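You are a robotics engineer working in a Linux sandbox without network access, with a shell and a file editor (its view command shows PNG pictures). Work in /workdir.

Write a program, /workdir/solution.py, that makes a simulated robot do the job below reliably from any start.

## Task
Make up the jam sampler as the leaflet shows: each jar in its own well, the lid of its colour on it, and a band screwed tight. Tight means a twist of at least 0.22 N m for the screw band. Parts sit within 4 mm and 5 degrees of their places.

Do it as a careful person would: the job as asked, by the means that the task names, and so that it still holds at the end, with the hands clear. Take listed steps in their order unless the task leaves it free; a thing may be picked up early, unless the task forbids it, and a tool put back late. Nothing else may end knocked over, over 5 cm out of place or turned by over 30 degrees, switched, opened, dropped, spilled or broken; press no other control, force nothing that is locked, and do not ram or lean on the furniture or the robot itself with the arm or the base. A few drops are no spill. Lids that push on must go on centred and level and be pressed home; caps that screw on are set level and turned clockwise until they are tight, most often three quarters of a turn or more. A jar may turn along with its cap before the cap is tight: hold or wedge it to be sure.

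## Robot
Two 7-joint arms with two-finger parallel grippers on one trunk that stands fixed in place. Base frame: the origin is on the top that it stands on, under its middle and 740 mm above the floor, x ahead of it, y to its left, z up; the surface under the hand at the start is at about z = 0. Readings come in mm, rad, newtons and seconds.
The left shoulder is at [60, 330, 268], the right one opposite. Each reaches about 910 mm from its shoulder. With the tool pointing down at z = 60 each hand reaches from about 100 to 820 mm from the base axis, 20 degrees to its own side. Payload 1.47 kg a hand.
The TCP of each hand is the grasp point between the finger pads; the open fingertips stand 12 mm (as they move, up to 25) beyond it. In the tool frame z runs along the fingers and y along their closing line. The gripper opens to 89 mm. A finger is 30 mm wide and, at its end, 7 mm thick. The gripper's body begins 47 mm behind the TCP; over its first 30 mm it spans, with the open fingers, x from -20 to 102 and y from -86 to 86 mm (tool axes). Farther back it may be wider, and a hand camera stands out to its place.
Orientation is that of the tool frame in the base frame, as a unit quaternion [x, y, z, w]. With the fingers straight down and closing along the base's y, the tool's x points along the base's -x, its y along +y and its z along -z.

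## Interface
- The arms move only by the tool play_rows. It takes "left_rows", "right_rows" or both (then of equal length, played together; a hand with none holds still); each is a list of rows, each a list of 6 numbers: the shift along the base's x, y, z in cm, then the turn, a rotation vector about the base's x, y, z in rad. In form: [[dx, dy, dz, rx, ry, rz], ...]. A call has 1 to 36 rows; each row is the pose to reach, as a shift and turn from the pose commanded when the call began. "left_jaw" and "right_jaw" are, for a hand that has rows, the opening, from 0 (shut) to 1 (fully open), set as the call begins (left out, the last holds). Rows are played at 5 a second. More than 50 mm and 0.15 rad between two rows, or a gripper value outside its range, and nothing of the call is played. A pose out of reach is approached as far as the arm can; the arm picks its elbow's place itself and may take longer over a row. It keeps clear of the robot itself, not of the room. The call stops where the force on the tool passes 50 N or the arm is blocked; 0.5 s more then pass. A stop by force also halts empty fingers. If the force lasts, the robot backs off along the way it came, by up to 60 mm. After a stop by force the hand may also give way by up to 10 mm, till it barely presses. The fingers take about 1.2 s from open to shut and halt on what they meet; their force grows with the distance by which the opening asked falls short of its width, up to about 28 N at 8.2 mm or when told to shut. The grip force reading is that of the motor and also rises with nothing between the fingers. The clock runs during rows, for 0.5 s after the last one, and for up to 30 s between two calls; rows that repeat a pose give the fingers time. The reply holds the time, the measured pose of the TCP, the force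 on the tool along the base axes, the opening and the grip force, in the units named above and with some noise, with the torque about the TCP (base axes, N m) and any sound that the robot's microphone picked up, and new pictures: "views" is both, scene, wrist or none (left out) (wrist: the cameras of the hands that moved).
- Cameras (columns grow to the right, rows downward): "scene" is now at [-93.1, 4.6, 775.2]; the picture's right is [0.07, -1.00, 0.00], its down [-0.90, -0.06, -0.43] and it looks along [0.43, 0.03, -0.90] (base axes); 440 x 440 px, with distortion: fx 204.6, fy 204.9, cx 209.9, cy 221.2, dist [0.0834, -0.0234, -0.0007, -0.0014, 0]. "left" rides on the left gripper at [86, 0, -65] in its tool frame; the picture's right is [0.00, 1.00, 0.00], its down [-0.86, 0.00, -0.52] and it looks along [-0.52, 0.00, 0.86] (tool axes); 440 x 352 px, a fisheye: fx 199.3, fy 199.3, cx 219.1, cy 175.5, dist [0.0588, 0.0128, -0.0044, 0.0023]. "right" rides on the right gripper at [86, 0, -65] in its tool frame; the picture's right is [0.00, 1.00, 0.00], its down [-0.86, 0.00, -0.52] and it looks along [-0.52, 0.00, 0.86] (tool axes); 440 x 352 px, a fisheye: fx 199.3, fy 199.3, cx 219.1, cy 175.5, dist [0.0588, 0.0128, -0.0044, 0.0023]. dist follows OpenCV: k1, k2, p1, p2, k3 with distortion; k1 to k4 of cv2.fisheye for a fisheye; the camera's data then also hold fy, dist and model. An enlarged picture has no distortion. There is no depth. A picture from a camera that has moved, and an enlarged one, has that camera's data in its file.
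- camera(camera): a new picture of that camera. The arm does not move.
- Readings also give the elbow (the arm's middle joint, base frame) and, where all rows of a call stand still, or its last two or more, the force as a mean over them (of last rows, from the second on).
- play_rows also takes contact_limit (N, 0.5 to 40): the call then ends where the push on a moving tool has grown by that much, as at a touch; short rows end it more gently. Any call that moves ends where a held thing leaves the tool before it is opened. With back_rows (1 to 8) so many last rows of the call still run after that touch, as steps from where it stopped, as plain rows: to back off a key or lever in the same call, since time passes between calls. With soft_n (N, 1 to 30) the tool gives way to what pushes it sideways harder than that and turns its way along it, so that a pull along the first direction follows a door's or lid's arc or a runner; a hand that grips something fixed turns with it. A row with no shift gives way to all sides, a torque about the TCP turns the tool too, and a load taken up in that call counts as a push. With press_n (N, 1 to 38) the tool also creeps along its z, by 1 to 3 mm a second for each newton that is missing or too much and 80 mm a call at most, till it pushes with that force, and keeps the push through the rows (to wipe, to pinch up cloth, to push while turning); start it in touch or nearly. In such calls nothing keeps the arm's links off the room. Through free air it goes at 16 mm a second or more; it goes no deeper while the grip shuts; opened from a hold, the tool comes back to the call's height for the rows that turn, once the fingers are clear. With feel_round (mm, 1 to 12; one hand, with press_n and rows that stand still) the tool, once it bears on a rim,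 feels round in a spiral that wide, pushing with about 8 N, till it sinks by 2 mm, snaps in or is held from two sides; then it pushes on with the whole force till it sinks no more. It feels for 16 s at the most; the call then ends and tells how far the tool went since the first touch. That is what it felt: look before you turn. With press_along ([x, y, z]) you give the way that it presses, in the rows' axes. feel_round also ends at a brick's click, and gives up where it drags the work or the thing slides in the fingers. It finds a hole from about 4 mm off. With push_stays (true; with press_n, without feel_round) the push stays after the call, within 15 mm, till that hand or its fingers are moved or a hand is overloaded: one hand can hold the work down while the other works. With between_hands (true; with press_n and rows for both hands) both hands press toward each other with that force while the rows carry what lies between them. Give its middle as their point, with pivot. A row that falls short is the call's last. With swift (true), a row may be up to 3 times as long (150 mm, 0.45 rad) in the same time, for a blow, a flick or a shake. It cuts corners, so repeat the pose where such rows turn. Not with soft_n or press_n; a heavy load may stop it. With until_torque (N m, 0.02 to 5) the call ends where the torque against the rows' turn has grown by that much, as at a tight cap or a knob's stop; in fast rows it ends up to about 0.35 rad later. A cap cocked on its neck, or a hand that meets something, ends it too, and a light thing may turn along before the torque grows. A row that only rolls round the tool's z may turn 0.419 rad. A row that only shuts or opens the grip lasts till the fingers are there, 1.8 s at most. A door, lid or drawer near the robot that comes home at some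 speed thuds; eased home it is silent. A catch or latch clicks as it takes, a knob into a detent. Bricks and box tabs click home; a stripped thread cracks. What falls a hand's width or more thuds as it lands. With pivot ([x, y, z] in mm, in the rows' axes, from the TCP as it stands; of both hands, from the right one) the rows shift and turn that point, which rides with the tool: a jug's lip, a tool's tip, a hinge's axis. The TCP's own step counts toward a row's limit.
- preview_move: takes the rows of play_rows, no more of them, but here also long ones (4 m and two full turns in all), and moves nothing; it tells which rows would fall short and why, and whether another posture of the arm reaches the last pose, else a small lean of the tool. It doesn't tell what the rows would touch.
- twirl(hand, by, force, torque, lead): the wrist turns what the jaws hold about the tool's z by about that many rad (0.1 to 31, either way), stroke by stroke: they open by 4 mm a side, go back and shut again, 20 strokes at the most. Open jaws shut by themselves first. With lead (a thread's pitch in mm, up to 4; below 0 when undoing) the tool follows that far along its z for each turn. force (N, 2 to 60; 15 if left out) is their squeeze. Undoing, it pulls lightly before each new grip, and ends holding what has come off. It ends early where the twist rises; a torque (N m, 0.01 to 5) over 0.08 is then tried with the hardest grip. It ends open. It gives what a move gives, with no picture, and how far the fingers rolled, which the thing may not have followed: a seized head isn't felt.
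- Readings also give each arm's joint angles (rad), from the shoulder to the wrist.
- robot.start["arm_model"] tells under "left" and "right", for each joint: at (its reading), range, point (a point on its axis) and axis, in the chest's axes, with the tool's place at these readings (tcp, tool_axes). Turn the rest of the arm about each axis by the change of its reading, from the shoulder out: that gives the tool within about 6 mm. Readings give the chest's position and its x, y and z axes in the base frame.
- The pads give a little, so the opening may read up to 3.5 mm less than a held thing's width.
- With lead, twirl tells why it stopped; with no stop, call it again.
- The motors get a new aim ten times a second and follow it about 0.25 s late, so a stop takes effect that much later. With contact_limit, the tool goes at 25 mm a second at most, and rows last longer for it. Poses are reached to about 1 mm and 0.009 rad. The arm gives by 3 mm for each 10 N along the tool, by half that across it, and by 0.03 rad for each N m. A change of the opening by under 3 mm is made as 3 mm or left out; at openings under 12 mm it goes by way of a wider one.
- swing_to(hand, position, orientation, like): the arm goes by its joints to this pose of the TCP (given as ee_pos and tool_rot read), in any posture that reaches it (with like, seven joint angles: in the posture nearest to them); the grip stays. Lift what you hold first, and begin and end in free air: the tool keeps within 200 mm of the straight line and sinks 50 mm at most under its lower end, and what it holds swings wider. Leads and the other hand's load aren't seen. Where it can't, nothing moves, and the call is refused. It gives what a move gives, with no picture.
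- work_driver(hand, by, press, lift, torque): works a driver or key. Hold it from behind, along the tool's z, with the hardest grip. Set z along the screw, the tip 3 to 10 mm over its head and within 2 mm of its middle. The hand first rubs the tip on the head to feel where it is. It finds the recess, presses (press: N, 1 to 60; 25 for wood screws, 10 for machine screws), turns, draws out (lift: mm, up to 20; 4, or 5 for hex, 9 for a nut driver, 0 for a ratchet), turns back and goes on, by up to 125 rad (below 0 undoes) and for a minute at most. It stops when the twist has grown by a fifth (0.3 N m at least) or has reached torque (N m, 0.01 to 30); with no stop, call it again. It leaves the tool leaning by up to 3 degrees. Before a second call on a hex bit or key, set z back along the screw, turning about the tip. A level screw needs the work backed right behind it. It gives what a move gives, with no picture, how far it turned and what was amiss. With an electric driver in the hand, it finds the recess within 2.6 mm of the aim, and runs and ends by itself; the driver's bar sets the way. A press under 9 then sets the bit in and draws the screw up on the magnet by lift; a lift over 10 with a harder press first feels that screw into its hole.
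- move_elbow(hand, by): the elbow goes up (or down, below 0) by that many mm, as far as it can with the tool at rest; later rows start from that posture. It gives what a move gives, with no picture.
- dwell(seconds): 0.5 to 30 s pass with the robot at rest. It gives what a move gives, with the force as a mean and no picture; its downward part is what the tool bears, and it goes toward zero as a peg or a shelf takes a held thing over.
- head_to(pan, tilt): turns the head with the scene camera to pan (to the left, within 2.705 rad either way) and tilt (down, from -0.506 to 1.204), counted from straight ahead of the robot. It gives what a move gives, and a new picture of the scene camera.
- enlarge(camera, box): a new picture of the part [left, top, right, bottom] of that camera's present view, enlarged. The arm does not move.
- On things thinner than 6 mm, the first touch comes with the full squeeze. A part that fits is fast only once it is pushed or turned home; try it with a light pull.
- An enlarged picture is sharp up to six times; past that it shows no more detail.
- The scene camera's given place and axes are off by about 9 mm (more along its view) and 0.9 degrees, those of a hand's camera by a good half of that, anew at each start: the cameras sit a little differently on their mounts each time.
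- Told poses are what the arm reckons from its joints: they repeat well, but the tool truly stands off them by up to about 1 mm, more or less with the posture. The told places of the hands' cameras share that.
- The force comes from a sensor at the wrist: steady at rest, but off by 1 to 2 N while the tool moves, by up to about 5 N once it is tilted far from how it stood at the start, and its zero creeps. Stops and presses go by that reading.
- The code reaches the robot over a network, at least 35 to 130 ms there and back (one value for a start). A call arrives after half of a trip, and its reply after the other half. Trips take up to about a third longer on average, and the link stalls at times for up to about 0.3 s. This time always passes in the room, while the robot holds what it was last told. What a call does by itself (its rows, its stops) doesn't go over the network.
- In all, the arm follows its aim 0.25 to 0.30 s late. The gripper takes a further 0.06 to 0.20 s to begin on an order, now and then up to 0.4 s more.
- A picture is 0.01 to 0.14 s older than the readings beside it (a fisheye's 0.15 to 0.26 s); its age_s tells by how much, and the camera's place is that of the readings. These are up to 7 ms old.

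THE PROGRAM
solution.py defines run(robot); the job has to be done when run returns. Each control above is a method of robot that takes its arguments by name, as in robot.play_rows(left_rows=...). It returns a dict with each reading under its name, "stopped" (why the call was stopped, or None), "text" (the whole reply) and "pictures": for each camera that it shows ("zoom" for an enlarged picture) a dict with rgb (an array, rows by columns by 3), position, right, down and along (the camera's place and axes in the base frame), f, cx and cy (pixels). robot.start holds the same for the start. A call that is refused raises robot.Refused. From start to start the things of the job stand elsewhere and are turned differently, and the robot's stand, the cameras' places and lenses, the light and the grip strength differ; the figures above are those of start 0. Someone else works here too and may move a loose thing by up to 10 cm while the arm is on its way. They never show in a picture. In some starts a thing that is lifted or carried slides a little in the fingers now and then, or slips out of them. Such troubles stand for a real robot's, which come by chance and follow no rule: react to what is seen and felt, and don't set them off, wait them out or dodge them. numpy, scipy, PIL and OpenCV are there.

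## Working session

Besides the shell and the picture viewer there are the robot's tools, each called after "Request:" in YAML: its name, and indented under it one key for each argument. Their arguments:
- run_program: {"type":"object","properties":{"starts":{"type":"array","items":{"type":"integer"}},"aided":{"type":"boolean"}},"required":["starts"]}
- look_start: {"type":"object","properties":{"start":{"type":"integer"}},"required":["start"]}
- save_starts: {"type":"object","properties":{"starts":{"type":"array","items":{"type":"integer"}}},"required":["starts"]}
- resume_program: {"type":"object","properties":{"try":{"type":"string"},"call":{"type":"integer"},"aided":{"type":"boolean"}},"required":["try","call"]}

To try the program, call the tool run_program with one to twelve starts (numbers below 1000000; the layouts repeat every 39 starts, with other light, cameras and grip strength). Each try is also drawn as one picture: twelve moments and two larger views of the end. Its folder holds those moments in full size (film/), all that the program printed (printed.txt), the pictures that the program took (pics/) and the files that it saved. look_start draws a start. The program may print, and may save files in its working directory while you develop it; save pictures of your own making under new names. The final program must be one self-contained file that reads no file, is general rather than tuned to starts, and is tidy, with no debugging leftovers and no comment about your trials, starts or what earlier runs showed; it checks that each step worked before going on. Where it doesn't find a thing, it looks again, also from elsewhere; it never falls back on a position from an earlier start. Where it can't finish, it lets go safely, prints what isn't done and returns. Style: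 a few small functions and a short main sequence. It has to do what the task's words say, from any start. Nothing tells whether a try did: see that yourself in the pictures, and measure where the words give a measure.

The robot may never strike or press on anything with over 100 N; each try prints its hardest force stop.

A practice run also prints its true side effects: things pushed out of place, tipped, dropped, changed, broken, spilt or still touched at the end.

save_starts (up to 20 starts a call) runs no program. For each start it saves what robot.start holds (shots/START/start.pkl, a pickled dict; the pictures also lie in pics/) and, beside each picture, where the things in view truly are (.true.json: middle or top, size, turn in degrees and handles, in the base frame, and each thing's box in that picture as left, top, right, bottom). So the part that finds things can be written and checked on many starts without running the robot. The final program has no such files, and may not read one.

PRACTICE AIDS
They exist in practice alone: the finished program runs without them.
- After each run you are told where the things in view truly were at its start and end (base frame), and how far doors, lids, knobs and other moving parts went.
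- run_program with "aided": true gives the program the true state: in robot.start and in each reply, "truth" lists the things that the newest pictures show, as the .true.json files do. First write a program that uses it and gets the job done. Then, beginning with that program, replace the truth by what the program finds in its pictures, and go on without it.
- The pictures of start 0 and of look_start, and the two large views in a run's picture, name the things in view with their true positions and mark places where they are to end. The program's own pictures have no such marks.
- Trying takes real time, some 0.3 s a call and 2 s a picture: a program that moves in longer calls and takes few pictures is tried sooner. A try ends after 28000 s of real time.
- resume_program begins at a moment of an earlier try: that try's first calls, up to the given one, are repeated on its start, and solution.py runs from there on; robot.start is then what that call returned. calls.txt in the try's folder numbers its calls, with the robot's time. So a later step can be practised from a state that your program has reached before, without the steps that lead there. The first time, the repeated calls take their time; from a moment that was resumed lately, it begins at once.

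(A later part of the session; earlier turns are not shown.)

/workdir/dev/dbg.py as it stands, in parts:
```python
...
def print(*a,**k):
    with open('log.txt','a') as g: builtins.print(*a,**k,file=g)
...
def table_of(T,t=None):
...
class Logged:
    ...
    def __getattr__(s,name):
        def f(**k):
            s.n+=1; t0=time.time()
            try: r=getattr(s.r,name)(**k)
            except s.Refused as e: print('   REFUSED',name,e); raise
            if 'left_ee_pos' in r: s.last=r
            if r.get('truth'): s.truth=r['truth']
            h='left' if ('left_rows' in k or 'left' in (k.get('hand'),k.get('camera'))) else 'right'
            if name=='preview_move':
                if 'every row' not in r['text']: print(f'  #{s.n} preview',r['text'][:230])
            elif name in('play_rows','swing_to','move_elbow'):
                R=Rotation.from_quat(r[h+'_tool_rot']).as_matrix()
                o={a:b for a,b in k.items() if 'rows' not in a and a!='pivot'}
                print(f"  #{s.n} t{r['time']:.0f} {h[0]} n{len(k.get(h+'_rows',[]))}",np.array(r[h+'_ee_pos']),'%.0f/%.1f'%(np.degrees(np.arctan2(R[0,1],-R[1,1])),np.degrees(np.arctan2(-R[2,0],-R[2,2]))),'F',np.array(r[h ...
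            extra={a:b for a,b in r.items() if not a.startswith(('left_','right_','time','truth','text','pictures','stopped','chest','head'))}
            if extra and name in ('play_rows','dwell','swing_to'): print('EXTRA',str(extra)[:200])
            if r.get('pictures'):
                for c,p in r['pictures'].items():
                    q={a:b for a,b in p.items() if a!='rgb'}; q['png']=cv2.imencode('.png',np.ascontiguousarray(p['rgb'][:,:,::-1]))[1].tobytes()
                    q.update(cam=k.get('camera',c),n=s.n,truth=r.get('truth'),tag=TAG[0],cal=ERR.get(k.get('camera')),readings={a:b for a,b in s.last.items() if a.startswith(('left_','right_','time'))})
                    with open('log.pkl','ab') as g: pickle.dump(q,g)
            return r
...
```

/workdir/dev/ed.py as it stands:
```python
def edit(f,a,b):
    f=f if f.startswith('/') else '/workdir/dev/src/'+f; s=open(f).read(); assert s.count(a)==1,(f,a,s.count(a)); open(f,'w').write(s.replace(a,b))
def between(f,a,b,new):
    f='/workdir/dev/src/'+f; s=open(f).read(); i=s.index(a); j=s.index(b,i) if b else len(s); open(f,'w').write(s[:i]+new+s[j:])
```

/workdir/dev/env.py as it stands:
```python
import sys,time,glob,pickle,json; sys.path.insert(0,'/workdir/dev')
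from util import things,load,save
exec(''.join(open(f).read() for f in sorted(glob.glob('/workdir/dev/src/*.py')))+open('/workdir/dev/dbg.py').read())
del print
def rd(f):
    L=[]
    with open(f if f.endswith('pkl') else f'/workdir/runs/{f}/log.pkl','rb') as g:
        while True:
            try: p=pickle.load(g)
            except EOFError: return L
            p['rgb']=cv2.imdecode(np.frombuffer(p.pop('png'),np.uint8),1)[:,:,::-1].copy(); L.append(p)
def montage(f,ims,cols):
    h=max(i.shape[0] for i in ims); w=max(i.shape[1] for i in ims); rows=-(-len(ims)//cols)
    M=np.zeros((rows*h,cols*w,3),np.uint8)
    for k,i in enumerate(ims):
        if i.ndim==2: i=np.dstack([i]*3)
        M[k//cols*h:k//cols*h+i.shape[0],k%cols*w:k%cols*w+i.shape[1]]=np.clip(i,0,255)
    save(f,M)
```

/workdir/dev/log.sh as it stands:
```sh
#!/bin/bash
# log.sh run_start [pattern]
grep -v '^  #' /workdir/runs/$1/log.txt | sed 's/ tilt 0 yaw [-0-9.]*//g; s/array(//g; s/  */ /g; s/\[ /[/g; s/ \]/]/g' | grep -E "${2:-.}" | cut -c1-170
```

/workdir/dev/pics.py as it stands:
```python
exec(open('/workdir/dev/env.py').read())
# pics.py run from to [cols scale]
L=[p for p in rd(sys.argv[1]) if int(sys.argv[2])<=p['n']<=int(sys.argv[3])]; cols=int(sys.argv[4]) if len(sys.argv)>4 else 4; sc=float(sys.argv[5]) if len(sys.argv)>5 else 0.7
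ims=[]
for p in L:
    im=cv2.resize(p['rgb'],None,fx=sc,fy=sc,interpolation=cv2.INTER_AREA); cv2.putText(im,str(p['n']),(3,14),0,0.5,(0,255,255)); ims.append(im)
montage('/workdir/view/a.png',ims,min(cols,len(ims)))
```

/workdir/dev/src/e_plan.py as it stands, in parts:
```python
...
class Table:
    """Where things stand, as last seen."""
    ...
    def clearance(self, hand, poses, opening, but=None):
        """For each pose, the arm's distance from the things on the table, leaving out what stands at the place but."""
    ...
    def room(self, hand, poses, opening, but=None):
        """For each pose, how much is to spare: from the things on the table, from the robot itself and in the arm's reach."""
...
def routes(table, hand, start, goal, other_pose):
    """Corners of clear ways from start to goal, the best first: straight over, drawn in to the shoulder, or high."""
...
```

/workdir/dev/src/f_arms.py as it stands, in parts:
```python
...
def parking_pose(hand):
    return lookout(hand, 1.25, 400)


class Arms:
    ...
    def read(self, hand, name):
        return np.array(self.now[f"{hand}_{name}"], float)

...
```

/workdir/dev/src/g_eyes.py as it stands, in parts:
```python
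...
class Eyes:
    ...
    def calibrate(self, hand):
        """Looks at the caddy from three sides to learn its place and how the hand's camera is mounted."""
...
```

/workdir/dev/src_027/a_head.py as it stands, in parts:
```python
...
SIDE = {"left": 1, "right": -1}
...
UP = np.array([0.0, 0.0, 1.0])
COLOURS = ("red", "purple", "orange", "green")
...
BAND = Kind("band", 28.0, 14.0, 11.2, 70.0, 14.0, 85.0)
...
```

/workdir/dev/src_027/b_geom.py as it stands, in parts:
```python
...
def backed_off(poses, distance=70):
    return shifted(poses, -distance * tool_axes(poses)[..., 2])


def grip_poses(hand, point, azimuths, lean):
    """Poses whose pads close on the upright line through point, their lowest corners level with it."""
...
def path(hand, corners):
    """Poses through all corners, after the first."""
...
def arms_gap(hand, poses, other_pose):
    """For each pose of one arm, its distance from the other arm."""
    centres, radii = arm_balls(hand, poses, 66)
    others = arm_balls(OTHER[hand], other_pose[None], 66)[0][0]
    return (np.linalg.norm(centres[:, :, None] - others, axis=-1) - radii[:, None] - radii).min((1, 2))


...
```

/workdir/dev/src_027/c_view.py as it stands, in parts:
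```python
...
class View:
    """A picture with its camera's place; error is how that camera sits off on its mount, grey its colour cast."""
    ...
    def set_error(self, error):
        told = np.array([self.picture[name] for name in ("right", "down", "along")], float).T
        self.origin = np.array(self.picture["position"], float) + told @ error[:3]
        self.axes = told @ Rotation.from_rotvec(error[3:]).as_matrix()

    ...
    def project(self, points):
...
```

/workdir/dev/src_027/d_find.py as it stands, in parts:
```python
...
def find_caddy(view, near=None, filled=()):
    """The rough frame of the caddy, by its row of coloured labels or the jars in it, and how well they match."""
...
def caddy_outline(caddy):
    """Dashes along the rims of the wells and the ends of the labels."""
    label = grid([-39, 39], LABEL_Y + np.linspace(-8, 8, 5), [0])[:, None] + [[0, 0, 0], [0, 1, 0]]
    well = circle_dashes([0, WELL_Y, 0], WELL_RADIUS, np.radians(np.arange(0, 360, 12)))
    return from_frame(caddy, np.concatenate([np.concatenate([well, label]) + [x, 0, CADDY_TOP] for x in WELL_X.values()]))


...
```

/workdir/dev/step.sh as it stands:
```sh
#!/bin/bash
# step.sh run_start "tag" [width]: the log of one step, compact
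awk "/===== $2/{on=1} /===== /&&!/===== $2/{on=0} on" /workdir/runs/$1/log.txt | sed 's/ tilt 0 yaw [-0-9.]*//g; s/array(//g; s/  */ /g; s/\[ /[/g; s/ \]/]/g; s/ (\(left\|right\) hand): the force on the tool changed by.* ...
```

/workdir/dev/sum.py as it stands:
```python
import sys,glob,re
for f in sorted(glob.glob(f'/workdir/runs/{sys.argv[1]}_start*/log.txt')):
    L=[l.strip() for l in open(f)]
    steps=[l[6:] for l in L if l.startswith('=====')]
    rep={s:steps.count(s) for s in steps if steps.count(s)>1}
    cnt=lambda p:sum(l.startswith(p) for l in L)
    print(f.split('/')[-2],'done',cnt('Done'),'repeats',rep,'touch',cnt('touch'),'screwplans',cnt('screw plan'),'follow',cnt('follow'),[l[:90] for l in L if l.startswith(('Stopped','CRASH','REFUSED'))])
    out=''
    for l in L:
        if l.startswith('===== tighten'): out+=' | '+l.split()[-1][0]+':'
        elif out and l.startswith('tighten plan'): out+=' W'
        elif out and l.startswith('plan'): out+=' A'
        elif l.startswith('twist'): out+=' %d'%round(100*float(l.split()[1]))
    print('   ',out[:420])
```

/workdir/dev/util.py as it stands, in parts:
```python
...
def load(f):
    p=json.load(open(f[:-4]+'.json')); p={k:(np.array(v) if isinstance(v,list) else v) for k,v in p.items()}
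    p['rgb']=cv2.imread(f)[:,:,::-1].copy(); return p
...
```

Request:
run_program:
  starts: [46,73,74,44,47,48,50,52]
  aided: true

```text
start 46: the program ran to its end; ended at 462 s after 277 calls; force stops 0; side effects: none; picture: runs/030_start46/film.png
truly, at the start (base frame, mm): jam caddy middle [265.0, 287.0, 14.0], turned -87.0 degrees; strawberry jam jar middle [305.0, 673.0, 35.0], turned -142.0 degrees; red flat lid middle [366.0, -55.0, 22.0], turned 171.0 degrees; grape jam jar middle [501.0, 532.0, 35.0], turned -23.0 degrees; purple flat lid middle [294.0, 46.0, 22.0], turned 171.0 degrees; peach jam jar middle [268.0, 564.0, 35.0], turned 67.0 degrees; orange flat lid middle [381.0, 32.0, 22.0], turned 171.0 degrees; mint jam jar middle [398.0, 311.0, 35.0], turned -37.0 degrees; green flat lid middle [279.0, -41.0, 22.0], turned 171.0 degrees; screw band middle [435.0, -158.0, 7.0], turned -121.0 degrees; screw band middle [104.0, 90.0, 7.0], turned -7.0 degrees; screw band middle [114.0, 430.0, 7.0], turned -70.0 degrees; screw band middle [102.0, 668.0, 7.0], turned 173.0 degrees; lid rest middle [330.0, -5.0, 10.0], turned -99.0 degrees; sampler leaflet middle [587.0, 208.0, 133.0], turned -94.0 degrees; red and cream tile middle [280.0, -202.0, 10.0], turned -85.0 degrees
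truly, at the end (base frame, mm): jam caddy middle [265.0, 287.0, 14.0], turned -87.0 degrees; strawberry jam jar middle [272.0, 417.0, 47.0], turned 177.0 degrees; red flat lid middle [366.0, -55.0, 22.0], turned 171.0 degrees; grape jam jar middle [277.0, 332.0, 47.0], turned -103.0 degrees; purple flat lid middle [294.0, 46.0, 22.0], turned 171.0 degrees; peach jam jar middle [268.0, 564.0, 35.0], turned 67.0 degrees; orange flat lid middle [381.0, 32.0, 22.0], turned 171.0 degrees; mint jam jar middle [398.0, 311.0, 35.0], turned -37.0 degrees; green flat lid middle [279.0, -41.0, 22.0], turned 171.0 degrees; screw band middle [435.0, -158.0, 7.0], turned -121.0 degrees; screw band middle [104.0, 90.0, 7.0], turned -7.0 degrees; screw band middle [114.0, 430.0, 7.0], turned -70.0 degrees; screw band middle [102.0, 668.0, 7.0], turned 173.0 degrees

start 73: the program ran to its end; ended at 1044 s after 584 calls; force stops 0; side effects: none; picture: runs/030_start73/film.png
truly, at the start (base frame, mm): jam caddy middle [252.0, -33.0, 14.0], turned -180.0 degrees; strawberry jam jar middle [407.0, 112.0, 35.0], turned -153.0 degrees; red flat lid middle [424.0, -391.0, 22.0], turned -170.0 degrees; grape jam jar middle [358.0, 292.0, 35.0], turned -153.0 degrees; purple flat lid middle [321.0, -320.0, 22.0], turned -170.0 degrees; peach jam jar middle [572.0, 286.0, 35.0], turned -58.0 degrees; orange flat lid middle [408.0, -305.0, 22.0], turned -170.0 degrees; mint jam jar middle [293.0, 110.0, 35.0], turned 46.0 degrees; green flat lid middle [337.0, -407.0, 22.0], turned -170.0 degrees; screw band middle [104.0, -202.0, 7.0], turned 62.0 degrees; screw band middle [263.0, -163.0, 7.0], turned 6.0 degrees; screw band middle [172.0, 155.0, 7.0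], turned -54.0 degrees; screw band middle [236.0, 273.0, 7.0], turned -79.0 degrees; sampler leaflet middle [618.0, -76.0, 133.0], turned -79.0 degrees; lid rest middle [372.0, -356.0, 10.0], turned -80.0 degrees
truly, at the end (base frame, mm): jam caddy middle [253.0, -32.0, 14.0], turned -180.0 degrees; strawberry jam jar middle [383.0, -46.0, 47.0], turned 172.0 degrees; red flat lid middle [383.0, -45.0, 82.0], turned -134.0 degrees; grape jam jar middle [296.0, -47.0, 47.0], turned 161.0 degrees; purple flat lid middle [296.0, -47.0, 82.0], turned -145.0 degrees; peach jam jar middle [211.0, -45.0, 47.0], turned 96.0 degrees; orange flat lid middle [211.0, -45.0, 82.0], turned 55.0 degrees; mint jam jar middle [123.0, -45.0, 47.0], turned 41.0 degrees; green flat lid middle [123.0, -45.0, 82.0], turned -112.0 degrees; screw band middle [123.0, -45.0, 78.0], turned 54.0 degrees; screw band middle [211.0, -45.0, 78.0], turned -171.0 degrees; screw band middle [296.0, -47.0, 78.0], turned -44.0 degrees; screw band middle [383.0, -46.0, 78.0], turned -110.0 degrees; green and cream tile middle [250.0, -712.0, 10.0], turned -92.0 degrees; rotor vane middle [317.0, 790.0, 40.0], turned -90.0 degrees; red and cream tile middle [250.0, -632.0, 10.0], turned -89.0 degrees

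start 74: the program ran to its end; ended at 575 s after 346 calls; force stops 0; side effects: none; picture: runs/030_start74/film.png
truly, at the start (base frame, mm): jam caddy middle [219.0, 108.0, 14.0], turned 179.0 degrees; strawberry jam jar middle [574.0, 461.0, 35.0], turned 52.0 degrees; red flat lid middle [423.0, -115.0, 22.0], turned 168.0 degrees; grape jam jar middle [226.0, 584.0, 35.0], turned -125.0 degrees; purple flat lid middle [356.0, -10.0, 22.0], turned 168.0 degrees; peach jam jar middle [419.0, 532.0, 35.0], turned -64.0 degrees; orange flat lid middle [442.0, -29.0, 22.0], turned 168.0 degrees; mint jam jar middle [302.0, 269.0, 35.0], turned -120.0 degrees; green flat lid middle [337.0, -96.0, 22.0], turned 168.0 degrees; screw band middle [90.0, -194.0, 7.0], turned -167.0 degrees; screw band middle [116.0, -73.0, 7.0], turned -26.0 degrees; screw band middle [414.0, 332.0, 7.0], turned -67.0 degrees; screw band middle [193.0, 355.0, 7.0], turned 155.0 degrees; sampler leaflet middle [630.0, 116.0, 133.0], turned -83.0 degrees; lid rest middle [389.0, -63.0, 10.0], turned -102.0 degrees
truly, at the end (base frame, mm): jam caddy middle [219.0, 108.0, 14.0], turned 179.0 degrees; strawberry jam jar middle [348.0, 91.0, 47.0], turned 2.0 degrees; red flat lid middle [423.0, -115.0, 22.0], turned 168.0 degrees; grape jam jar middle [262.0, 92.0, 47.0], turned 131.0 degrees; purple flat lid middle [356.0, -10.0, 22.0], turned 168.0 degrees; peach jam jar middle [395.0, 583.0, 28.0], turned -154.0 degrees; orange flat lid middle [442.0, -29.0, 22.0], turned 168.0 degrees; mint jam jar middle [302.0, 269.0, 35.0], turned -120.0 degrees; green flat lid middle [337.0, -96.0, 22.0], turned 168.0 degrees; screw band middle [90.0, -194.0, 7.0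], turned -167.0 degrees; screw band middle [116.0, -73.0, 7.0], turned -26.0 degrees; screw band middle [414.0, 332.0, 7.0], turned -67.0 degrees; screw band middle [193.0, 355.0, 7.0], turned 155.0 degrees; green and cream tile middle [250.0, -512.0, 10.0], turned -92.0 degrees; red and cream tile middle [330.0, -512.0, 10.0], turned 177.0 degrees; red and cream tile middle [250.0, -432.0, 10.0], turned -89.0 degrees

start 44: the program ran to its end; ended at 1042 s after 588 calls; force stops 0; side effects: none; picture: runs/030_start44/film.png
truly, at the start (base frame, mm): jam caddy middle [278.0, 126.0, 14.0], turned -166.0 degrees; strawberry jam jar middle [592.0, 539.0, 35.0], turned -143.0 degrees; red flat lid middle [286.0, -141.0, 22.0], turned 167.0 degrees; grape jam jar middle [311.0, 330.0, 35.0], turned -40.0 degrees; purple flat lid middle [220.0, -35.0, 22.0], turned 167.0 degrees; peach jam jar middle [467.0, 536.0, 35.0], turned 109.0 degrees; orange flat lid middle [305.0, -55.0, 22.0], turned 167.0 degrees; mint jam jar middle [256.0, 526.0, 35.0], turned 15.0 degrees; green flat lid middle [200.0, -121.0, 22.0], turned 167.0 degrees; screw band middle [614.0, -103.0, 7.0], turned 83.0 degrees; screw band middle [446.0, -96.0, 7.0], turned -79.0 degrees; screw band middle [208.0, 328.0, 7.0], turned -29.0 degrees; screw band middle [152.0, 529.0, 7.0], turned 111.0 degrees; sampler leaflet middle [605.0, 206.0, 133.0], turned -94.0 degrees; lid rest middle [253.0, -88.0, 10.0], turned -103.0 degrees; red and cream tile middle [330.0, -252.0, 10.0], turned -85.0 degrees
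truly, at the end (base frame, mm): jam caddy middle [280.0, 126.0, 14.0], turned -166.0 degrees; strawberry jam jar middle [409.0, 144.0, 47.0], turned 163.0 degrees; red flat lid middle [409.0, 144.0, 82.0], turned 171.0 degrees; grape jam jar middle [325.0, 124.0, 47.0], turned -72.0 degrees; purple flat lid middle [325.0, 124.0, 82.0], turned 155.0 degrees; peach jam jar middle [242.0, 102.0, 47.0], turned -116.0 degrees; orange flat lid middle [242.0, 102.0, 82.0], turned 4.0 degrees; mint jam jar middle [159.0, 83.0, 47.0], turned -59.0 degrees; green flat lid middle [158.0, 83.0, 82.0], turned 152.0 degrees; screw band middle [159.0, 83.0, 78.0], turned 167.0 degrees; screw band middle [242.0, 102.0, 78.0], turned 152.0 degrees; screw band middle [325.0, 124.0, 78.0], turned -46.0 degrees; screw band middle [409.0, 144.0, 78.0], turned 12.0 degrees; green and cream tile middle [250.0, -412.0, 10.0], turned -92.0 degrees

start 47: the program ran to its end; ended at 1078 s after 677 calls; force stops 0; side effects: none; picture: runs/030_start47/film.png
truly, at the start (base frame, mm): jam caddy middle [261.0, -136.0, 14.0], turned -9.0 degrees; strawberry jam jar middle [109.0, 192.0, 35.0], turned 76.0 degrees; red flat lid middle [290.0, -530.0, 22.0], turned 173.0 degrees; grape jam jar middle [325.0, 212.0, 35.0], turned 141.0 degrees; purple flat lid middle [213.0, -432.0, 22.0], turned 173.0 degrees; peach jam jar middle [418.0, 215.0, 35.0], turned 115.0 degrees; orange flat lid middle [301.0, -442.0, 22.0], turned 173.0 degrees; mint jam jar middle [250.0, 95.0, 35.0], turned -33.0 degrees; green flat lid middle [203.0, -519.0, 22.0], turned 173.0 degrees; screw band middle [395.0, -352.0, 7.0], turned -33.0 degrees; screw band middle [241.0, -289.0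, 7.0], turned -113.0 degrees; screw band middle [348.0, -6.0, 7.0], turned -78.0 degrees; screw band middle [606.0, 170.0, 7.0], turned 134.0 degrees; sampler leaflet middle [585.0, -141.0, 133.0], turned -85.0 degrees; lid rest middle [252.0, -481.0, 10.0], turned -97.0 degrees
truly, at the end (base frame, mm):

start 48: the program ran to its end; ended at 957 s after 488 calls; force stops 0; side effects: none; picture: runs/030_start48/film.png
truly, at the start (base frame, mm): jam caddy middle [280.0, -78.0, 14.0], turned 146.0 degrees; strawberry jam jar middle [402.0, 255.0, 35.0], turned -104.0 degrees; red flat lid middle [363.0, -375.0, 22.0], turned -179.0 degrees; grape jam jar middle [303.0, 400.0, 35.0], turned -138.0 degrees; purple flat lid middle [273.0, -289.0, 22.0], turned -179.0 degrees; peach jam jar middle [313.0, 152.0, 35.0], turned -132.0 degrees; orange flat lid middle [361.0, -287.0, 22.0], turned -179.0 degrees; mint jam jar middle [273.0, 257.0, 35.0], turned 113.0 degrees; green flat lid middle [275.0, -377.0, 22.0], turned -179.0 degrees; screw band middle [452.0, -272.0, 7.0], turned -169.0 degrees; screw band middle [569.0, -298.0, 7.0], turned 75.0 degrees; screw band middle [196.0, 405.0, 7.0], turned 34.0 degrees; screw band middle [183.0, 197.0, 7.0], turned 32.0 degrees; lid rest middle [318.0, -332.0, 10.0], turned -89.0 degrees; sampler leaflet middle [652.0, 16.0, 133.0], turned -89.0 degrees
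truly, at the end (base frame, mm): jam caddy middle [280.0, -77.0, 14.0], turned 146.0 degrees; strawberry jam jar middle [380.0, -159.0, 47.0], turned -168.0 degrees; red flat lid middle [380.0, -159.0, 82.0], turned -173.0 degrees; grape jam jar middle [308.0, -111.0, 47.0], turned 136.0 degrees; purple flat lid middle [308.0, -111.0, 82.0], turned 164.0 degrees; peach jam jar middle [237.0, -66.0, 47.0], turned 176.0 degrees; orange flat lid middle [238.0, -66.0, 82.0], turned -143.0 degrees; mint jam jar middle [166.0, -17.0, 47.0], turned 42.0 degrees; green flat lid middle [166.0, -16.0, 82.0], turned -82.0 degrees; screw band middle [308.0, -111.0, 78.0], turned -179.0 degrees; screw band middle [380.0, -159.0, 78.0], turned -34.0 degrees; screw band middle [166.0, -17.0, 78.0], turned -94.0 degrees; screw band middle [237.0, -66.0, 78.0], turned 5.0 degrees; green and cream tile middle [250.0, -662.0, 10.0], turned -92.0 degrees; rotor vane middle [317.0, 840.0, 40.0], turned -90.0 degrees; red and cream tile middle [250.0, -582.0, 10.0], turned -89.0 degrees

start 50: the program ran to its end; ended at 1019 s after 543 calls; force stops 0; side effects: none; picture: runs/030_start50/film.png
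truly, at the start (base frame, mm): jam caddy middle [239.0, -139.0, 14.0], turned -176.0 degrees; strawberry jam jar middle [350.0, 247.0, 35.0], turned 97.0 degrees; red flat lid middle [333.0, -408.0, 22.0], turned 167.0 degrees; grape jam jar middle [379.0, 398.0, 35.0], turned 31.0 degrees; purple flat lid middle [266.0, -302.0, 22.0], turned 167.0 degrees; peach jam jar middle [525.0, 295.0, 35.0], turned -14.0 degrees; orange flat lid middle [352.0, -322.0, 22.0], turned 167.0 degrees; mint jam jar middle [296.0, 59.0, 35.0], turned 174.0 degrees; green flat lid middle [247.0, -388.0, 22.0], turned 167.0 degrees; screw band middle [552.0, -292.0, 7.0], turned -169.0 degrees; screw band middle [448.0, -313.0, 7.0], turned -170.0 degrees; screw band middle [199.0, 81.0, 7.0], turned 119.0 degrees; screw band middle [223.0, 258.0, 7.0], turned 21.0 degrees; sampler leaflet middle [590.0, -9.0, 133.0], turned -74.0 degrees; lid rest middle [300.0, -355.0, 10.0], turned -103.0 degrees; red and cream tile middle [330.0, -552.0, 10.0], turned -85.0 degrees
truly, at the end (base frame, mm): jam caddy middle [239.0, -138.0, 14.0], turned -176.0 degrees; strawberry jam jar middle [368.0, -144.0, 47.0], turned 49.0 degrees; red flat lid middle [368.0, -144.0, 82.0], turned -163.0 degrees; grape jam jar middle [283.0, -150.0, 47.0], turned -73.0 degrees; purple flat lid middle [283.0, -150.0, 82.0], turned -177.0 degrees; peach jam jar middle [197.0, -154.0, 47.0], turned -129.0 degrees; orange flat lid middle [197.0, -154.0, 82.0], turned -167.0 degrees; mint jam jar middle [111.0, -160.0, 47.0], turned -142.0 degrees; green flat lid middle [111.0, -160.0, 82.0], turned -140.0 degrees; screw band middle [197.0, -154.0, 78.0], turned -77.0 degrees; screw band middle [111.0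, -160.0, 78.0], turned -143.0 degrees; screw band middle [283.0, -150.0, 78.0], turned 120.0 degrees; screw band middle [368.0, -144.0, 78.0], turned 28.0 degrees; green and cream tile middle [250.0, -712.0, 10.0], turned -92.0 degrees; rotor vane middle [317.0, 790.0, 40.0], turned -90.0 degrees; red and cream tile middle [250.0, -632.0, 10.0], turned -89.0 degrees

start 52: the program ran to its end; ended at 137 s after 81 calls; force stops 0; side effects: none; picture: runs/030_start52/film.png
truly, at the start (base frame, mm): jam caddy middle [249.0, -22.0, 14.0], turned -160.0 degrees; strawberry jam jar middle [377.0, 240.0, 35.0], turned 15.0 degrees; red flat lid middle [386.0, -407.0, 22.0], turned 160.0 degrees; grape jam jar middle [253.0, 370.0, 35.0], turned 123.0 degrees; purple flat lid middle [334.0, -295.0, 22.0], turned 160.0 degrees; peach jam jar middle [348.0, 360.0, 35.0], turned -173.0 degrees; orange flat lid middle [416.0, -325.0, 22.0], turned 160.0 degrees; mint jam jar middle [560.0, 297.0, 35.0], turned -21.0 degrees; green flat lid middle [304.0, -377.0, 22.0], turned 160.0 degrees; screw band middle [535.0, -319.0, 7.0], turned 8.0 degrees; screw band middle [95.0, -221.0, 7.0], turned 153.0 degrees; screw band middle [202.0, 159.0, 7.0], turned -176.0 degrees; screw band middle [94.0, 187.0, 7.0], turned -87.0 degrees; sampler leaflet middle [569.0, 13.0, 133.0], turned -85.0 degrees; lid rest middle [360.0, -351.0, 10.0], turned -110.0 degrees; red and cream tile middle [330.0, -502.0, 10.0], turned -85.0 degrees
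truly, at the end (base frame, mm): jam caddy middle [249.0, -22.0, 14.0], turned -160.0 degrees; strawberry jam jar middle [377.0, 240.0, 35.0], turned 15.0 degrees; red flat lid middle [386.0, -407.0, 22.0], turned 160.0 degrees; grape jam jar middle [253.0, 370.0, 35.0], turned 123.0 degrees; purple flat lid middle [334.0, -295.0, 22.0], turned 160.0 degrees; peach jam jar middle [348.0, 360.0, 35.0], turned -173.0 degrees; orange flat lid middle [416.0, -325.0, 22.0], turned 160.0 degrees; mint jam jar middle [560.0, 297.0, 35.0], turned -21.0 degrees; green flat lid middle [304.0, -377.0, 22.0], turned 160.0 degrees; screw band middle [535.0, -319.0, 7.0], turned 8.0 degrees; screw band middle [95.0, -221.0, 7.0], turned 153.0 degrees; screw band middle [202.0, 159.0, 7.0], turned -176.0 degrees; screw band middle [94.0, 187.0, 7.0], turned -87.0 degrees; green and cream tile middle [250.0, -662.0, 10.0], turned -92.0 degrees; rotor vane middle [317.0, 840.0, 40.0], turned -90.0 degrees; red and cream tile middle [250.0, -582.0, 10.0], turned -89.0 degrees
```

```bash
cd /workdir; python3 dev/sum.py 030; grep -h EXTRA runs/030*/log.txt | sed 's/[0-9.]\+/N/g' | sort | uniq -c | sort -rn | cut -c1-220 | head; dev/log.sh 030_start52 | head -8; dev/step.sh 030_start46 "jar orange" | head -14;  dev/step.sh 030_start74 "jar orange" | head -14
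```

```text
030_start44 done 18 repeats {'band purple': 3} touch 18 screwplans 4 follow 0 ['Stopped: the band could not be turned tight. Not done: band of the orange jar tight; band ']
     | r: W 31 45 | p: W 38 51 | o: A A A A A A
030_start46 done 1 repeats {'jar purple': 8} touch 2 screwplans 0 follow 1 ['Stopped: the jar could not be brought to its place. Not done: purple jar in its well; oran']
    
030_start47 done 14 repeats {'jar orange': 3, 'lid purple': 2, 'band red': 2, 'band green': 8} touch 11 screwplans 3 follow 10 ['Stopped: the band could not be brought to its place. Not done: band on the green jar; band']
    
030_start48 done 20 repeats {'band red': 3} touch 12 screwplans 4 follow 0 []
     | r: W 28 46 | p: W 29 53 | o: W 36 45 | g: W 35 37 58
030_start50 done 20 repeats {'jar purple': 3} touch 12 screwplans 4 follow 0 []
     | r: W 22 26 40 49 | p: W 26 37 20 28 17 20 28 43 | o: W 33 41 51 | g: W 36 39 63
030_start52 done 0 repeats {} touch 0 screwplans 0 follow 0 ['Stopped: the caddy was not found. Not done: red jar in its well; purple jar in its well; o']
    
030_start73 done 18 repeats {} touch 18 screwplans 4 follow 0 ['Stopped: the band could not be turned tight. Not done: band of the orange jar tight; band ']
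     | r: W 14 23 22 39 51 | p: W 34 46 | o: A A A A A A
030_start74 done 2 repeats {'jar orange': 8} touch 2 screwplans 0 follow 1 ['Stopped: the jar could not be brought to its place. Not done: orange jar in its well; gree']
    
    906 EXTRA {"left joints allow a turn about the tool's z of": [N, -N]}
    882 EXTRA {"right joints allow a turn about the tool's z of": [N, -N]}
      1 EXTRA {"right joints allow a turn about the tool's z of": [N, -N], 'heard': 'thud'}
      1 EXTRA {"left joints allow a turn about the tool's z of": [N, N]}
      1 EXTRA {"left joints allow a turn about the tool's z of": [N, -N], 'heard': 'thud'}
EXTRA {"right joints allow a turn about the tool's z of": [2.967, -4.014]}
EXTRA {"right joints allow a turn about the tool's z of": [2.967, -4.014]}
EXTRA {"left joints allow a turn about the tool's z of": [4.014, -2.967]}
EXTRA {"left joints allow a turn about the tool's z of": [4.014, -2.967]}
EXTRA {"left joints allow a turn about the tool's z of": [4.014, -2.967]}
EXTRA {"left joints allow a turn about the tool's z of": [4.363, -4.363]}
EXTRA {"left joints allow a turn about the tool's z of": [2.967, -2.967]}
EXTRA {"left joints allow a turn about the tool's z of": [2.967, -2.967]}
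===== jar orange
plan left [420.1 532. 58. 30. 0.]
 #97 t174 l n22 [419.6 531.5 129.8] 30/-0.1 F [0.2 -0.4 0.4] Tz 0.0 w 73.7 q [0.2 -0.1 -0.7 2.4 -0.1 0.8 0.1] jaw=0.83 
EXTRA {"left joints allow a turn about the tool's z of": [3.142, -2.967]}
locate jar orange [420.1 532. 70.] 1.00 [-1.1 -0.6 -0.] [-0. -0.] 0.98 T[0.1 0.7 0.]
 #100 t180 l n17 [419.2 531.7 58.5] 30/-0.1 F [0.4 -0.3 0.4] Tz 0.0 w 73.7 q [0.1 0.1 -0.6 2.5 0.2 0.6 -0.1] act_limit=5 
EXTRA {"left joints allow a turn about the tool's z of": [2.967, -3.84]}
 #101 t182 l n1 [418.9 531.5 58.2] 30/0.2 F [0.1 -0.5 0.5] Tz -0.01 w 56.2 q [0.1 0.2 -0.6 2.5 0.2 0.6 -0.1] jaw=0.00 
EXTRA {"left joints allow a turn about the tool's z of": [2.967, -3.84]}
gripped [0.6 0.1 -0.] 0.95 T[-0.5 0.6 0.]
 #105 t185 l n23 [407. 525.2 174.5] 30/-0.1 F [0.3 -0.2 0.] Tz 0.0 w 17.2 q [0.1 -0.2 -0.6 2.4 -0.2 0.9 0.1] row 5 (left hand): the held thing left the tool; the commanded pose is 
EXTRA {"left joints allow a turn about the tool's z of": [3.84, -2.967]}
 #106 t187 l n1 [407.2 525.1 174.5] 30/0.1 F [0.2 -0.4 0.2] Tz 0.0 w 73.7 q [0.1 -0.2 -0.6 2.4 -0.2 0.9 0.1] jaw=0.83 
EXTRA {"left joints allow a turn about the tool's z of": [3.84, -2.967]}
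```

```bash
cd /workdir; sed -i "/EXTRA.*thud/s/.*/HEARD thud/; /^EXTRA/d" runs/030*/log.txt; cd dev; python3 - <<'EOF'
from ed import *
s=open('dbg.py').read()
i=s.index("            extra={a"); j=s.index("            if r.get('pictures'):")
open('dbg.py','w').write(s[:i]+"            if r.get('heard'): print('HEARD',r['heard'])\n"+s[j:])
EOF
cd ..; echo 52; dev/log.sh 030_start52 | head -8; echo 46; dev/step.sh 030_start46 "jar purple" | grep -v '^ #' | head -10;  echo 73; dev/step.sh 030_start73 "tighten orange" | sed -n '9,18p';  echo 47; dev/log.sh 030_start47 | awk '/===== jar orange/,/===== band green/' | grep -v '^stroke\|^gripped\|^Done' | head -60
```

```text
52
calibrated left [249.7 -23. 3.5] [-5. -2.6 4.9] [0.3 0.1 0.3] 0.93
calibrated right [248. -22.9 3.5] [-4.3 -0.9 3.] [-0.8 -0.8 -0.4] 0.36
calibrated right [245.5 -21.5 3.5] [-8. 2.9 4.2] [-0.4 -0.2 0.1] 0.29
Stopped: the caddy was not found. Not done: red jar in its well; purple jar in its well; orange jar in its well; green jar in its well; lid on the red jar; lid on the pur
46
===== jar purple
plan left [498.3 537.5 61.1 30. 15.]
locate jar purple [498.5 537.6 70.] 0.85 [2.5 -4.9 -0.] [-0. -0.] 1.00 T[-0. -0.7 0.]
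gripped [0.3 0.5 -0.] 0.95 T[-0.3 -0.2 0.]
held [-1. -0.1 0.9] [-0.3 0.2] 0.92 T[-1.1 0.4 0.6]
well [-0.6 0.5 -0.] 0.98
touch [0.5 0.1 0.2] T[-0.9 0.8 -0.2]
locate jar purple [276.4 331.1 82.] 0.15 T[0.6 0.9 0.]
locate jar red [264.8 407.9 82.] 0.56 [6.2 9.1 -0.] [-0. 0.] 0.99 T[1. 0. 0.]
well [-3.1 8. -0.] 0.96
73
gripped [0.3 0.3 -0.] 0.89 T[-0.1 -0.4 1.]
 #424 t790 r n6 [211. -47.5 214.4] 40/-0.1 F [-0.8 -0.7 -1.9] Tz 0.01 w 56.0 q [0.3 -0.7 0.7 2.5 0.4 1.2 0.] 
 #425 t792 r n0 [211. -47.4 214.2] 40/-0.1 F [-0.5 -0.8 -1.6] Tz 0.01 w 56.0 q [0.6 -0.6 0.4 2.5 0.3 1.1 0.1] hand=right by=200 
 #427 t795 r n11 [328.5 -199.6 244.2] -17/-0.0 F [-0.8 -0.7 -1.9] Tz 0.01 w 56.0 q [0.1 -0.6 0.3 2.5 0.2 1.2 0.6] 
held [-0.2 -0.7 0.3] [0.2 -0.7] 0.88 T[-0.5 -0.5 0.4]
 #431 t799 r n11 [208.2 -47.7 194.8] 40/-0.1 F [-0.9 -0.5 -1.8] Tz 0.01 w 56.0 q [0.6 -0.5 0.5 2.6 0.3 1.1 0.2] 
held [-0.4 0.1 0.2] [0.8 -0.4] 0.90 T[-0.4 0.3 0.2] tilt 1 yaw -1.0
well [0. 0.1 0.] 0.88
 #434 t802 r n5 [209.1 -47.1 125.8] 40/-0.4 F [-0.6 -0.3 -1.7] Tz 0.02 w 56.0 q [0.6 -0.4 0.5 2.7 0.3 0.8 0.2] 
 #435 t803 r n3 [209.6 -46.7 113.9] 40/0.0 F [-0.6 -0.5 -1.5] Tz 0.02 w 56.0 q [0.6 -0.4 0.5 2.7 0.3 0.8 0.2] act_limit=2.50 
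47
===== jar orange
plan left [418.5 219.2 58. -20. 0.]
locate jar orange [418.5 219.2 70.] 1.00 [-0.4 -4.4 -0.] [-0. 0.] 0.95 T[-0.1 0.2 0.]
===== jar orange
plan left [418.1 214.8 58. 10. 0.]
locate jar orange [418.1 214.8 70.] 0.00 T[53.9 72.2 0.]
locate jar orange [418.1 214.8 70.] 0.00 T[53.9 72.2 0.]
===== jar orange
plan left [475.5 285.9 58. -40. 0.]
locate jar orange [475.5 285.9 70.] 0.60 [-3.9 0.6 -0.] [-0. 0.] 0.92 T[0.5 0.4 0.]
held [0.4 -0.8 -2.3] [-0.2 0.8] 0.96 T[0.3 -0.8 -3.2] tilt 1 yaw 99.0
well [-0. -0.1 -0.] 0.88
touch [0.2 -0.9 0.7] T[-0.3 1.4 -0.7]
locate jar orange [306. -128.4 82.] 0.72 [0.1 -0.7 -0.] [-0. 0.] 0.89 T[-0.1 0.1 0.]
===== jar green
plan left [249.1 100.2 58. -50. 0.]
locate jar green [249.1 100.2 70.] 1.00 [1.4 -5.7 -0.] [-0. 0.] 0.92 T[-0.4 0.6 0.]
held [0.1 -0.2 -4.6] [-0.3 0.2] 0.95 T[-0.5 0.2 -5.4]
well [-0.2 -0. -0.] 0.98
touch [0.2 -0.6 0.5] T[-0. 0.9 -0.5]
locate jar green [390.9 -141.3 82.] 1.00 [0.2 -1. 0.] [-0. 0.] 0.91 T[-0.1 0.3 -0.]
===== lid red
plan right [290.7 -529.1 41. -40. 0.]
locate lid red [290.7 -529.1 24.] 1.00 [-0.2 -0.4 -0.] [-0. 0.] 1.00 T[-0.5 -0.4 0.]
held [0.7 0.2 0.3] [0.3 0.8] 0.92 T[0.2 -0.4 0.1] tilt 1 yaw -77.0
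locate jar red [136. -102.5 82.] 1.00 [1.1 0.2 0.] [-0. -0.] 0.86 T[-0.1 0.4 -0.]
touch [0. 0.7 3.3] T[-0.1 -0.3 -0.3]
placed [-0.2 -0.1 -0.8] [-0.1 0.3] 0.97 T[-0.1 0.4 0.]
===== lid purple
plan right [215.1 -431.9 44.1 -30. 15.]
locate lid purple [215.2 -432. 24.] 1.00 [-2.3 0.4 -0.] [-0. 0.] 1.00 T[0.1 -0.4 0.]
held [0.3 -0.3 0.4] [-0. 0.3] 0.94 T[-0.3 -0. 0.4]
locate jar purple [221. -115.5 82.] 0.14 T[-1. -0.5 0.]
held [0.5 0.2 0.4] [0.1 -0.1] 0.94 T[-0.4 0.2 -0.6]
locate jar purple [221. -115.5 82.] 0.11 T[-1. -0.5 0.]
locate lid red [140.7 -127.6 84.] 1.00 [-3.5 25.3 -0.] [-0. 0.] 1.00 T[-0.2 0.3 0.]
locate jar green [397.7 -149.8 82.] 0.72 [-6.5 7.5 -0.] [0. -0.] 0.77 T[-0.2 0.3 0.]
follow [6.6 -16.9 -6.2] [137.2 -102.3 84.] [391.2 -142.3 82.]
===== lid purple
plan right [213.9 -431.8 45.4 -40. 28.]
locate lid purple [213.4 -431.4 24.] 1.00 [0.6 -1. -0.] [-0. 0.] 1.00 T[-0. 0.4 0.]
held [0.4 -0.1 0.5] [0.1 0.2] 0.94 T[-0.8 -0.3 0.4]
locate jar purple [221.7 -115.6 82.] 0.30 [-0.8 -0.5 -0.] [-0. -0.] 0.89 T[-1. 0.2 0.]
touch [0.3 0.1 2.2] T[-1.3 0.1 -0.2]
placed [-0.5 -0.3 -0.6] [0.1 0.] 0.99 T[0. 0.2 0.]
===== lid orange
plan right [301.7 -441.7 41. -20. 0.]
locate lid orange [301.7 -441.7 24.] 1.00 [-0.9 -0.3 -0.] [-0. 0.] 1.00 T[0.2 -0. 0.]
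held [0.2 -0.3 0.] [0.3 0.6] 0.90 T[-0.4 -0.1 -0.2]
locate jar orange [306.7 -129. 82.] 0.83 [-0.1 0.3 -0.] [-0. -0.] 0.86 T[-0.6 -0.3 0.]
touch [0.8 0.3 3.4] T[-0.4 0.4 -0.4]
placed [-0.5 0.4 -0.4] [-0. 0.1] 0.96 T[-0.6 0.7 0.]
===== lid green
plan right [202.8 -519.1 44.1 -50. 15.]
locate lid green [202.9 -519.2 24.] 1.00 [0.4 -0.3 -0.] [-0. 0.] 1.00 T[-0.2 0.5 0.]
held [0.3 -0.3 0.1] [0.2 -0.4] 0.93 T[-0.6 0.2 -0.2]
locate jar green [391.6 -142.4 82.] 0.92 [0.2 0.4 -0.] [-0. -0.] 0.93 T[-0.9 0. 0.]
touch [0.7 0.2 0.1] T[-0.6 -0.2 -0.1]
placed [-0.3 -0.1 -0.4] [0.1 0.1] 0.97 T[0.1 0. 0.]
===== band red
```

```bash
cd /workdir; dev/step.sh 030_start47 "band red" 150 | head -16; dev/step.sh 030_start47 "band green" | grep -v '^ #' | head -12; cat > dev/t8.py <<'EOF'
exec(open('/workdir/dev/env.py').read())
L=pickle.load(open('/workdir/dev/layouts.pkl','rb'))
t=Table(); c,l=L[34]; t.caddy,t.leaflet=np.array(c),np.array(l); t.lane=[l[1]-480,l[1]+480]; t.filled={c:BAND for c in COLOURS}
hand='right'; other='left'
top=np.array([330,200*SIDE[hand],232.]); turn=grip_poses(hand,top-BAND.grip*UP,[0.3*SIDE[hand]],0)[0]
hold=backed_off(np.append(top-48*UP,[1.1*SIDE[hand],-np.pi/2]),10); goal=backed_off(hold); start=parking_pose(other)
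poses=path(other,[start,goal]); print(t.clearance(other,poses,74)); print(arms_gap(other,poses,turn)); print(t.room(other,poses,74)); print(len(routes(t,other,start,goal,turn)))
print(poses[::3,:3])
EOF
python3 dev/t8.py; python3 dev/pics.py 030_start52 20 80 6 0.4; grep -c . runs/030_start52/log.txt
```

```text
===== band red
plan left [609.5 170.8 25.3 40. 0.]
 #283 t454 r n22 [185.9 -709. 320.8] -72/-0.0 F [0.1 0. 0.1] Tz -0.01 w 65.9 q [-0.6 -0.3 -0.6 2.1 -0.2 1.4 0.2] 
 #285 t461 l n30 [609.1 170.7 121.6] 40/-0.1 F [0.1 0.3 0.5] Tz 0.0 w 70.5 q [0.3 0.4 0. 1.8 -0. 0.9 1.] jaw=0.79 
locate band None [609.5 170.8 14.] 1.00 [-3. -1.2 -0.] [-0. -0.] 1.00 T[-0.4 0.4 0.]
 #288 t467 l n22 [606.3 169.7 25.4] 40/-0.1 F [0. 0.5 0.6] Tz 0.0 w 70.5 q [0.3 0.6 0. 1.8 -0. 0.7 1.] act_limit=5 
 #289 t469 l n1 [606.5 169.5 25.8] 40/0.1 F [-0.1 0.4 0.7] Tz 0.0 w 56.0 q [0.3 0.6 0. 1.8 -0. 0.7 1.] jaw=0.00 
gripped [0.4 -0.9 -0.] 1.00 T[0.2 1.3 0.]
 #293 t473 l n25 [460.2 202.6 175.1] 38/0.1 F [-0.1 0.3 0.2] Tz 0.0 w 16.3 q [0.3 -0.1 0. 2.3 0. 0.9 1.] row 11 (left hand): the held thing left the t
HEARD thud
 #294 t475 l n1 [460.5 202.8 175.1] 38/0.2 F [0.1 0.4 0.4] Tz 0.0 w 69.9 q [0.3 -0.1 0. 2.3 0. 0.9 1.] jaw=0.79 
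 #295 t476 l n5 [460.1 202.8 239.8] 38/0.2 F [-0.1 0.4 0.4] Tz 0.0 w 88.7 q [0.3 -0.2 0. 2.2 0. 1.1 1.] jaw=1.00 
 #298 t481 l n17 [262.5 -136.6 262.6] -70/0.1 F [0.1 0.4 0.5] Tz 0.0 w 88.7 q [0.7 0.1 0.5 1.8 -0.1 1.2 -0.] 
locate lid red [137.2 -107.7 84.] 1.00 [-1.1 4. -0.] [-0. 0.] 1.00 T[0.8 1.7 0.]
locate lid green [392.7 -143.9 84.] 1.00 [-1.1 3.4 -0.] [0. 0.] 0.99 T[0.4 -1.5 0.]
follow [1. -3.5 6.3] [136.2 -103.7 84.] [391.6 -140.5 84.]
===== band green
plan right [396. -352.9 25.3 -0. 0.]
locate band None [396. -352.9 14.] 1.00 [-0.9 0.6 -0.] [-0. -0.] 1.00 T[-0.1 0.4 0.]
gripped [0.4 -0.2 -0.] 0.96 T[-0.6 -0.4 0.]
HEARD thud
locate band red [137. -119.9 85.] 0.92 [-0.1 14.9 -0.] [-0. 0.] 0.89 T[0.1 0. 0.]
locate lid green [392.9 -153. 84.] 1.00 [-1. 10.3 -0.] [0. -0.] 0.93 T[0.1 0.7 0.]
follow [1.3 -14.4 6.3] [136.9 -105. 85.] [391.9 -142.7 84.]
===== band green
plan right [362.4 -310.9 25.3 30. 0.]
locate band None [362.4 -310.9 14.] 0.98 [-2.6 -2.3 0.] [0. 0.] 0.69 T[-0.9 0.2 1.] tilt 179 yaw 179.0
locate band None [362.4 -310.9 14.] 0.98 [-1.9 -1.9 -0.1] [-3.2 -2.1] 0.56 T[-1.6 -0.2 1.1] tilt 179 yaw 179.0
[205.8 175.7 146.2 113.3  79.4  48.5  38.2  13.7 -12.2 -35.9 -57.  -64.7 -68.3 -70.3 -53.7 -19.4  18.5  57.   28.7  15.4  25.9   8.4  25.6  45.8  68.7  90.5  74.3  53.3  38.5  29.1  24.1]
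[450.3 449.5 449.5 450.2 451.8 454.1 456.6 459.8 463.7 468.1 472.1 471.4 465.9 457.8 448.  434.4 408.5 375.5 339.7 303.6 266.8 229.5 192.7 157.2 124.4  96.7  75.1  47.2  26.2  43.3  38. ]
[102.1  99.9  97.5  95.   79.4  48.5  38.2  13.7 -12.2 -35.9 -57.  -64.7 -68.3 -70.3 -53.7 -19.4  18.5  51.8  28.7  15.4  25.9   8.4  25.6  35.9  34.1  32.6  31.4  30.6  30.1  29.1  24.1]
0
[[ 202.4  708.4  317.7]
 [ 300.7  685.8  304.1]
 [ 394.8  636.3  290.5]
 [ 476.3  560.7  276.9]
 [ 537.2  462.6  263.3]
 [ 570.5  348.4  249.7]
 [ 571.8  226.9  236.1]
 [ 539.3  108.   222.5]
 [ 474.9    2.1  208.9]
 [ 384.   -81.5  195.3]
 [ 293.7 -128.7  184. ]]
39
```

View /workdir/view/a.png

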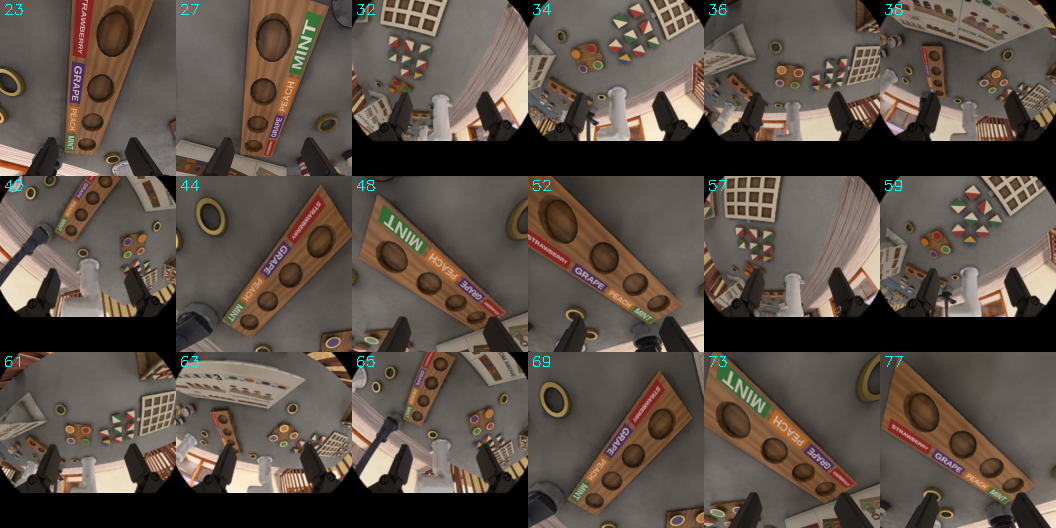

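```bash
cd /workdir
cat > dev/t9.py <<'EOF'
exec(open('/workdir/dev/env.py').read())
_p=print
L=rd('030_start52'); T=table_of(L[0]['truth']).caddy; _p(T)
ims=[]
for ns in ((44,48,52),(69,73,77)):
    W=[p for p in L if p['cam']=='right' and p.get('model')]; grey=View(W[0]).grey
    vs=[View(p,grey=grey) for p in L if p['n'] in ns]
    for v in vs:
        f,m=find_caddy(v,T+[8,-6,0.02]); _p(f-T,np.degrees(f[2]-T[2]),m)
        ims.append(np.dstack([v.tints['red'],v.tints['green']+0.4*v.tints['orange'],v.tints['purple']])[::2,::2]*255)
    for d in ([0,0,0],[8,-6,0.02],[-10,10,-0.02]): _p(calibrate(vs,T+d)); [v.set_error(np.zeros(6)) for v in vs]
for p in L:
    if p['n'] in (38,40,63,65) or p['cam']=='scene': f,m=find_caddy(View(p)); _p(p['n'],f-T,m)
montage('/workdir/view/a.png',ims,6)
EOF
python3 dev/t9.py
```

```text
[249.  -22.   -2.8]
[10.5  2.3  0. ] 0.3501408748021736 0.7351606
[-2.8  7.3 -0. ] -0.6047887837491951 0.7516595
[-1.2 -5.2  0. ] 0.6684507609859631 0.70187056
(array([247.9, -23.6,  -2.8]), array([-3.7, -2.7,  1.5, -0. , -0. , -0. ]), np.float64(0.35833333333333334))
(array([248.1, -23.1,  -2.8]), array([-3.9, -1. ,  3.2, -0. , -0. , -0. ]), np.float64(0.3645833333333333))
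(array([248. , -23.7,  -2.8]), array([-3.5, -2.9,  1.7, -0. , -0. , -0. ]), np.float64(0.3416666666666667))
[9.7 2.3 0. ] 0.3501408748021736 0.7290212
[-5.3  8.2 -0. ] -0.6047887837491951 0.7587887
[-2.8 -5.2  0. ] 0.6684507609859631 0.6903753
(array([246.9, -20.4,  -2.8]), array([-1.3,  4.7,  1.2, -0. , -0. , -0. ]), np.float64(0.3375))
(array([245.3, -21.3,  -2.8]), array([-8. ,  2.9,  4.2, -0. , -0. ,  0. ]), np.float64(0.2833333333333333))
(array([246.7, -20.5,  -2.8]), array([-0.8,  3. ,  1.3, -0. , -0. , -0. ]), np.float64(0.3020833333333333))
5 [-17.8   0.3   6.3] 0.7665291
38 [ 1.5 -2.3  6.3] 0.66072863
40 [ 2.7 -3.   6.3] 0.71846575
63 [ 1.7 -2.2  6.3] 0.52623993
65 [6.  0.3 6.3] 0.80212325
```

```bash
cd /workdir; cat > dev/t9.py <<'EOF'
exec(open('/workdir/dev/env.py').read())
_p=print
L=rd('030_start52'); T=table_of(L[0]['truth']).caddy
ims=[]
W=[p for p in L if p['cam']=='right' and p.get('model')]; grey=View(W[0]).grey
vs=[View(p,grey=grey) for p in L if p['n'] in (44,48,52)]
c,e,q=calibrate(vs,T); _p(c,e[:3],np.degrees(e[3:]),q)
for v in vs:
    v.set_error(e); im=v.picture['rgb'].copy()
    for x,y in v.project(caddy_outline(c)[:,0]): cv2.circle(im,(int(round(x)),int(round(y))),1,(0,255,255),-1)
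    ims.append(im); _p(v.picture['f'],v.picture['age_s'] if 'age_s' in v.picture else '')
montage('/workdir/view/a.png',ims,3)
EOF
python3 dev/t9.py
```

```text
[247.9 -23.6  -2.8] [-3.7 -2.7  1.5] [-1.3 -0.9 -0.5] 0.35833333333333334
280.8 0.212
204.4 0.219
204.4 0.211
```

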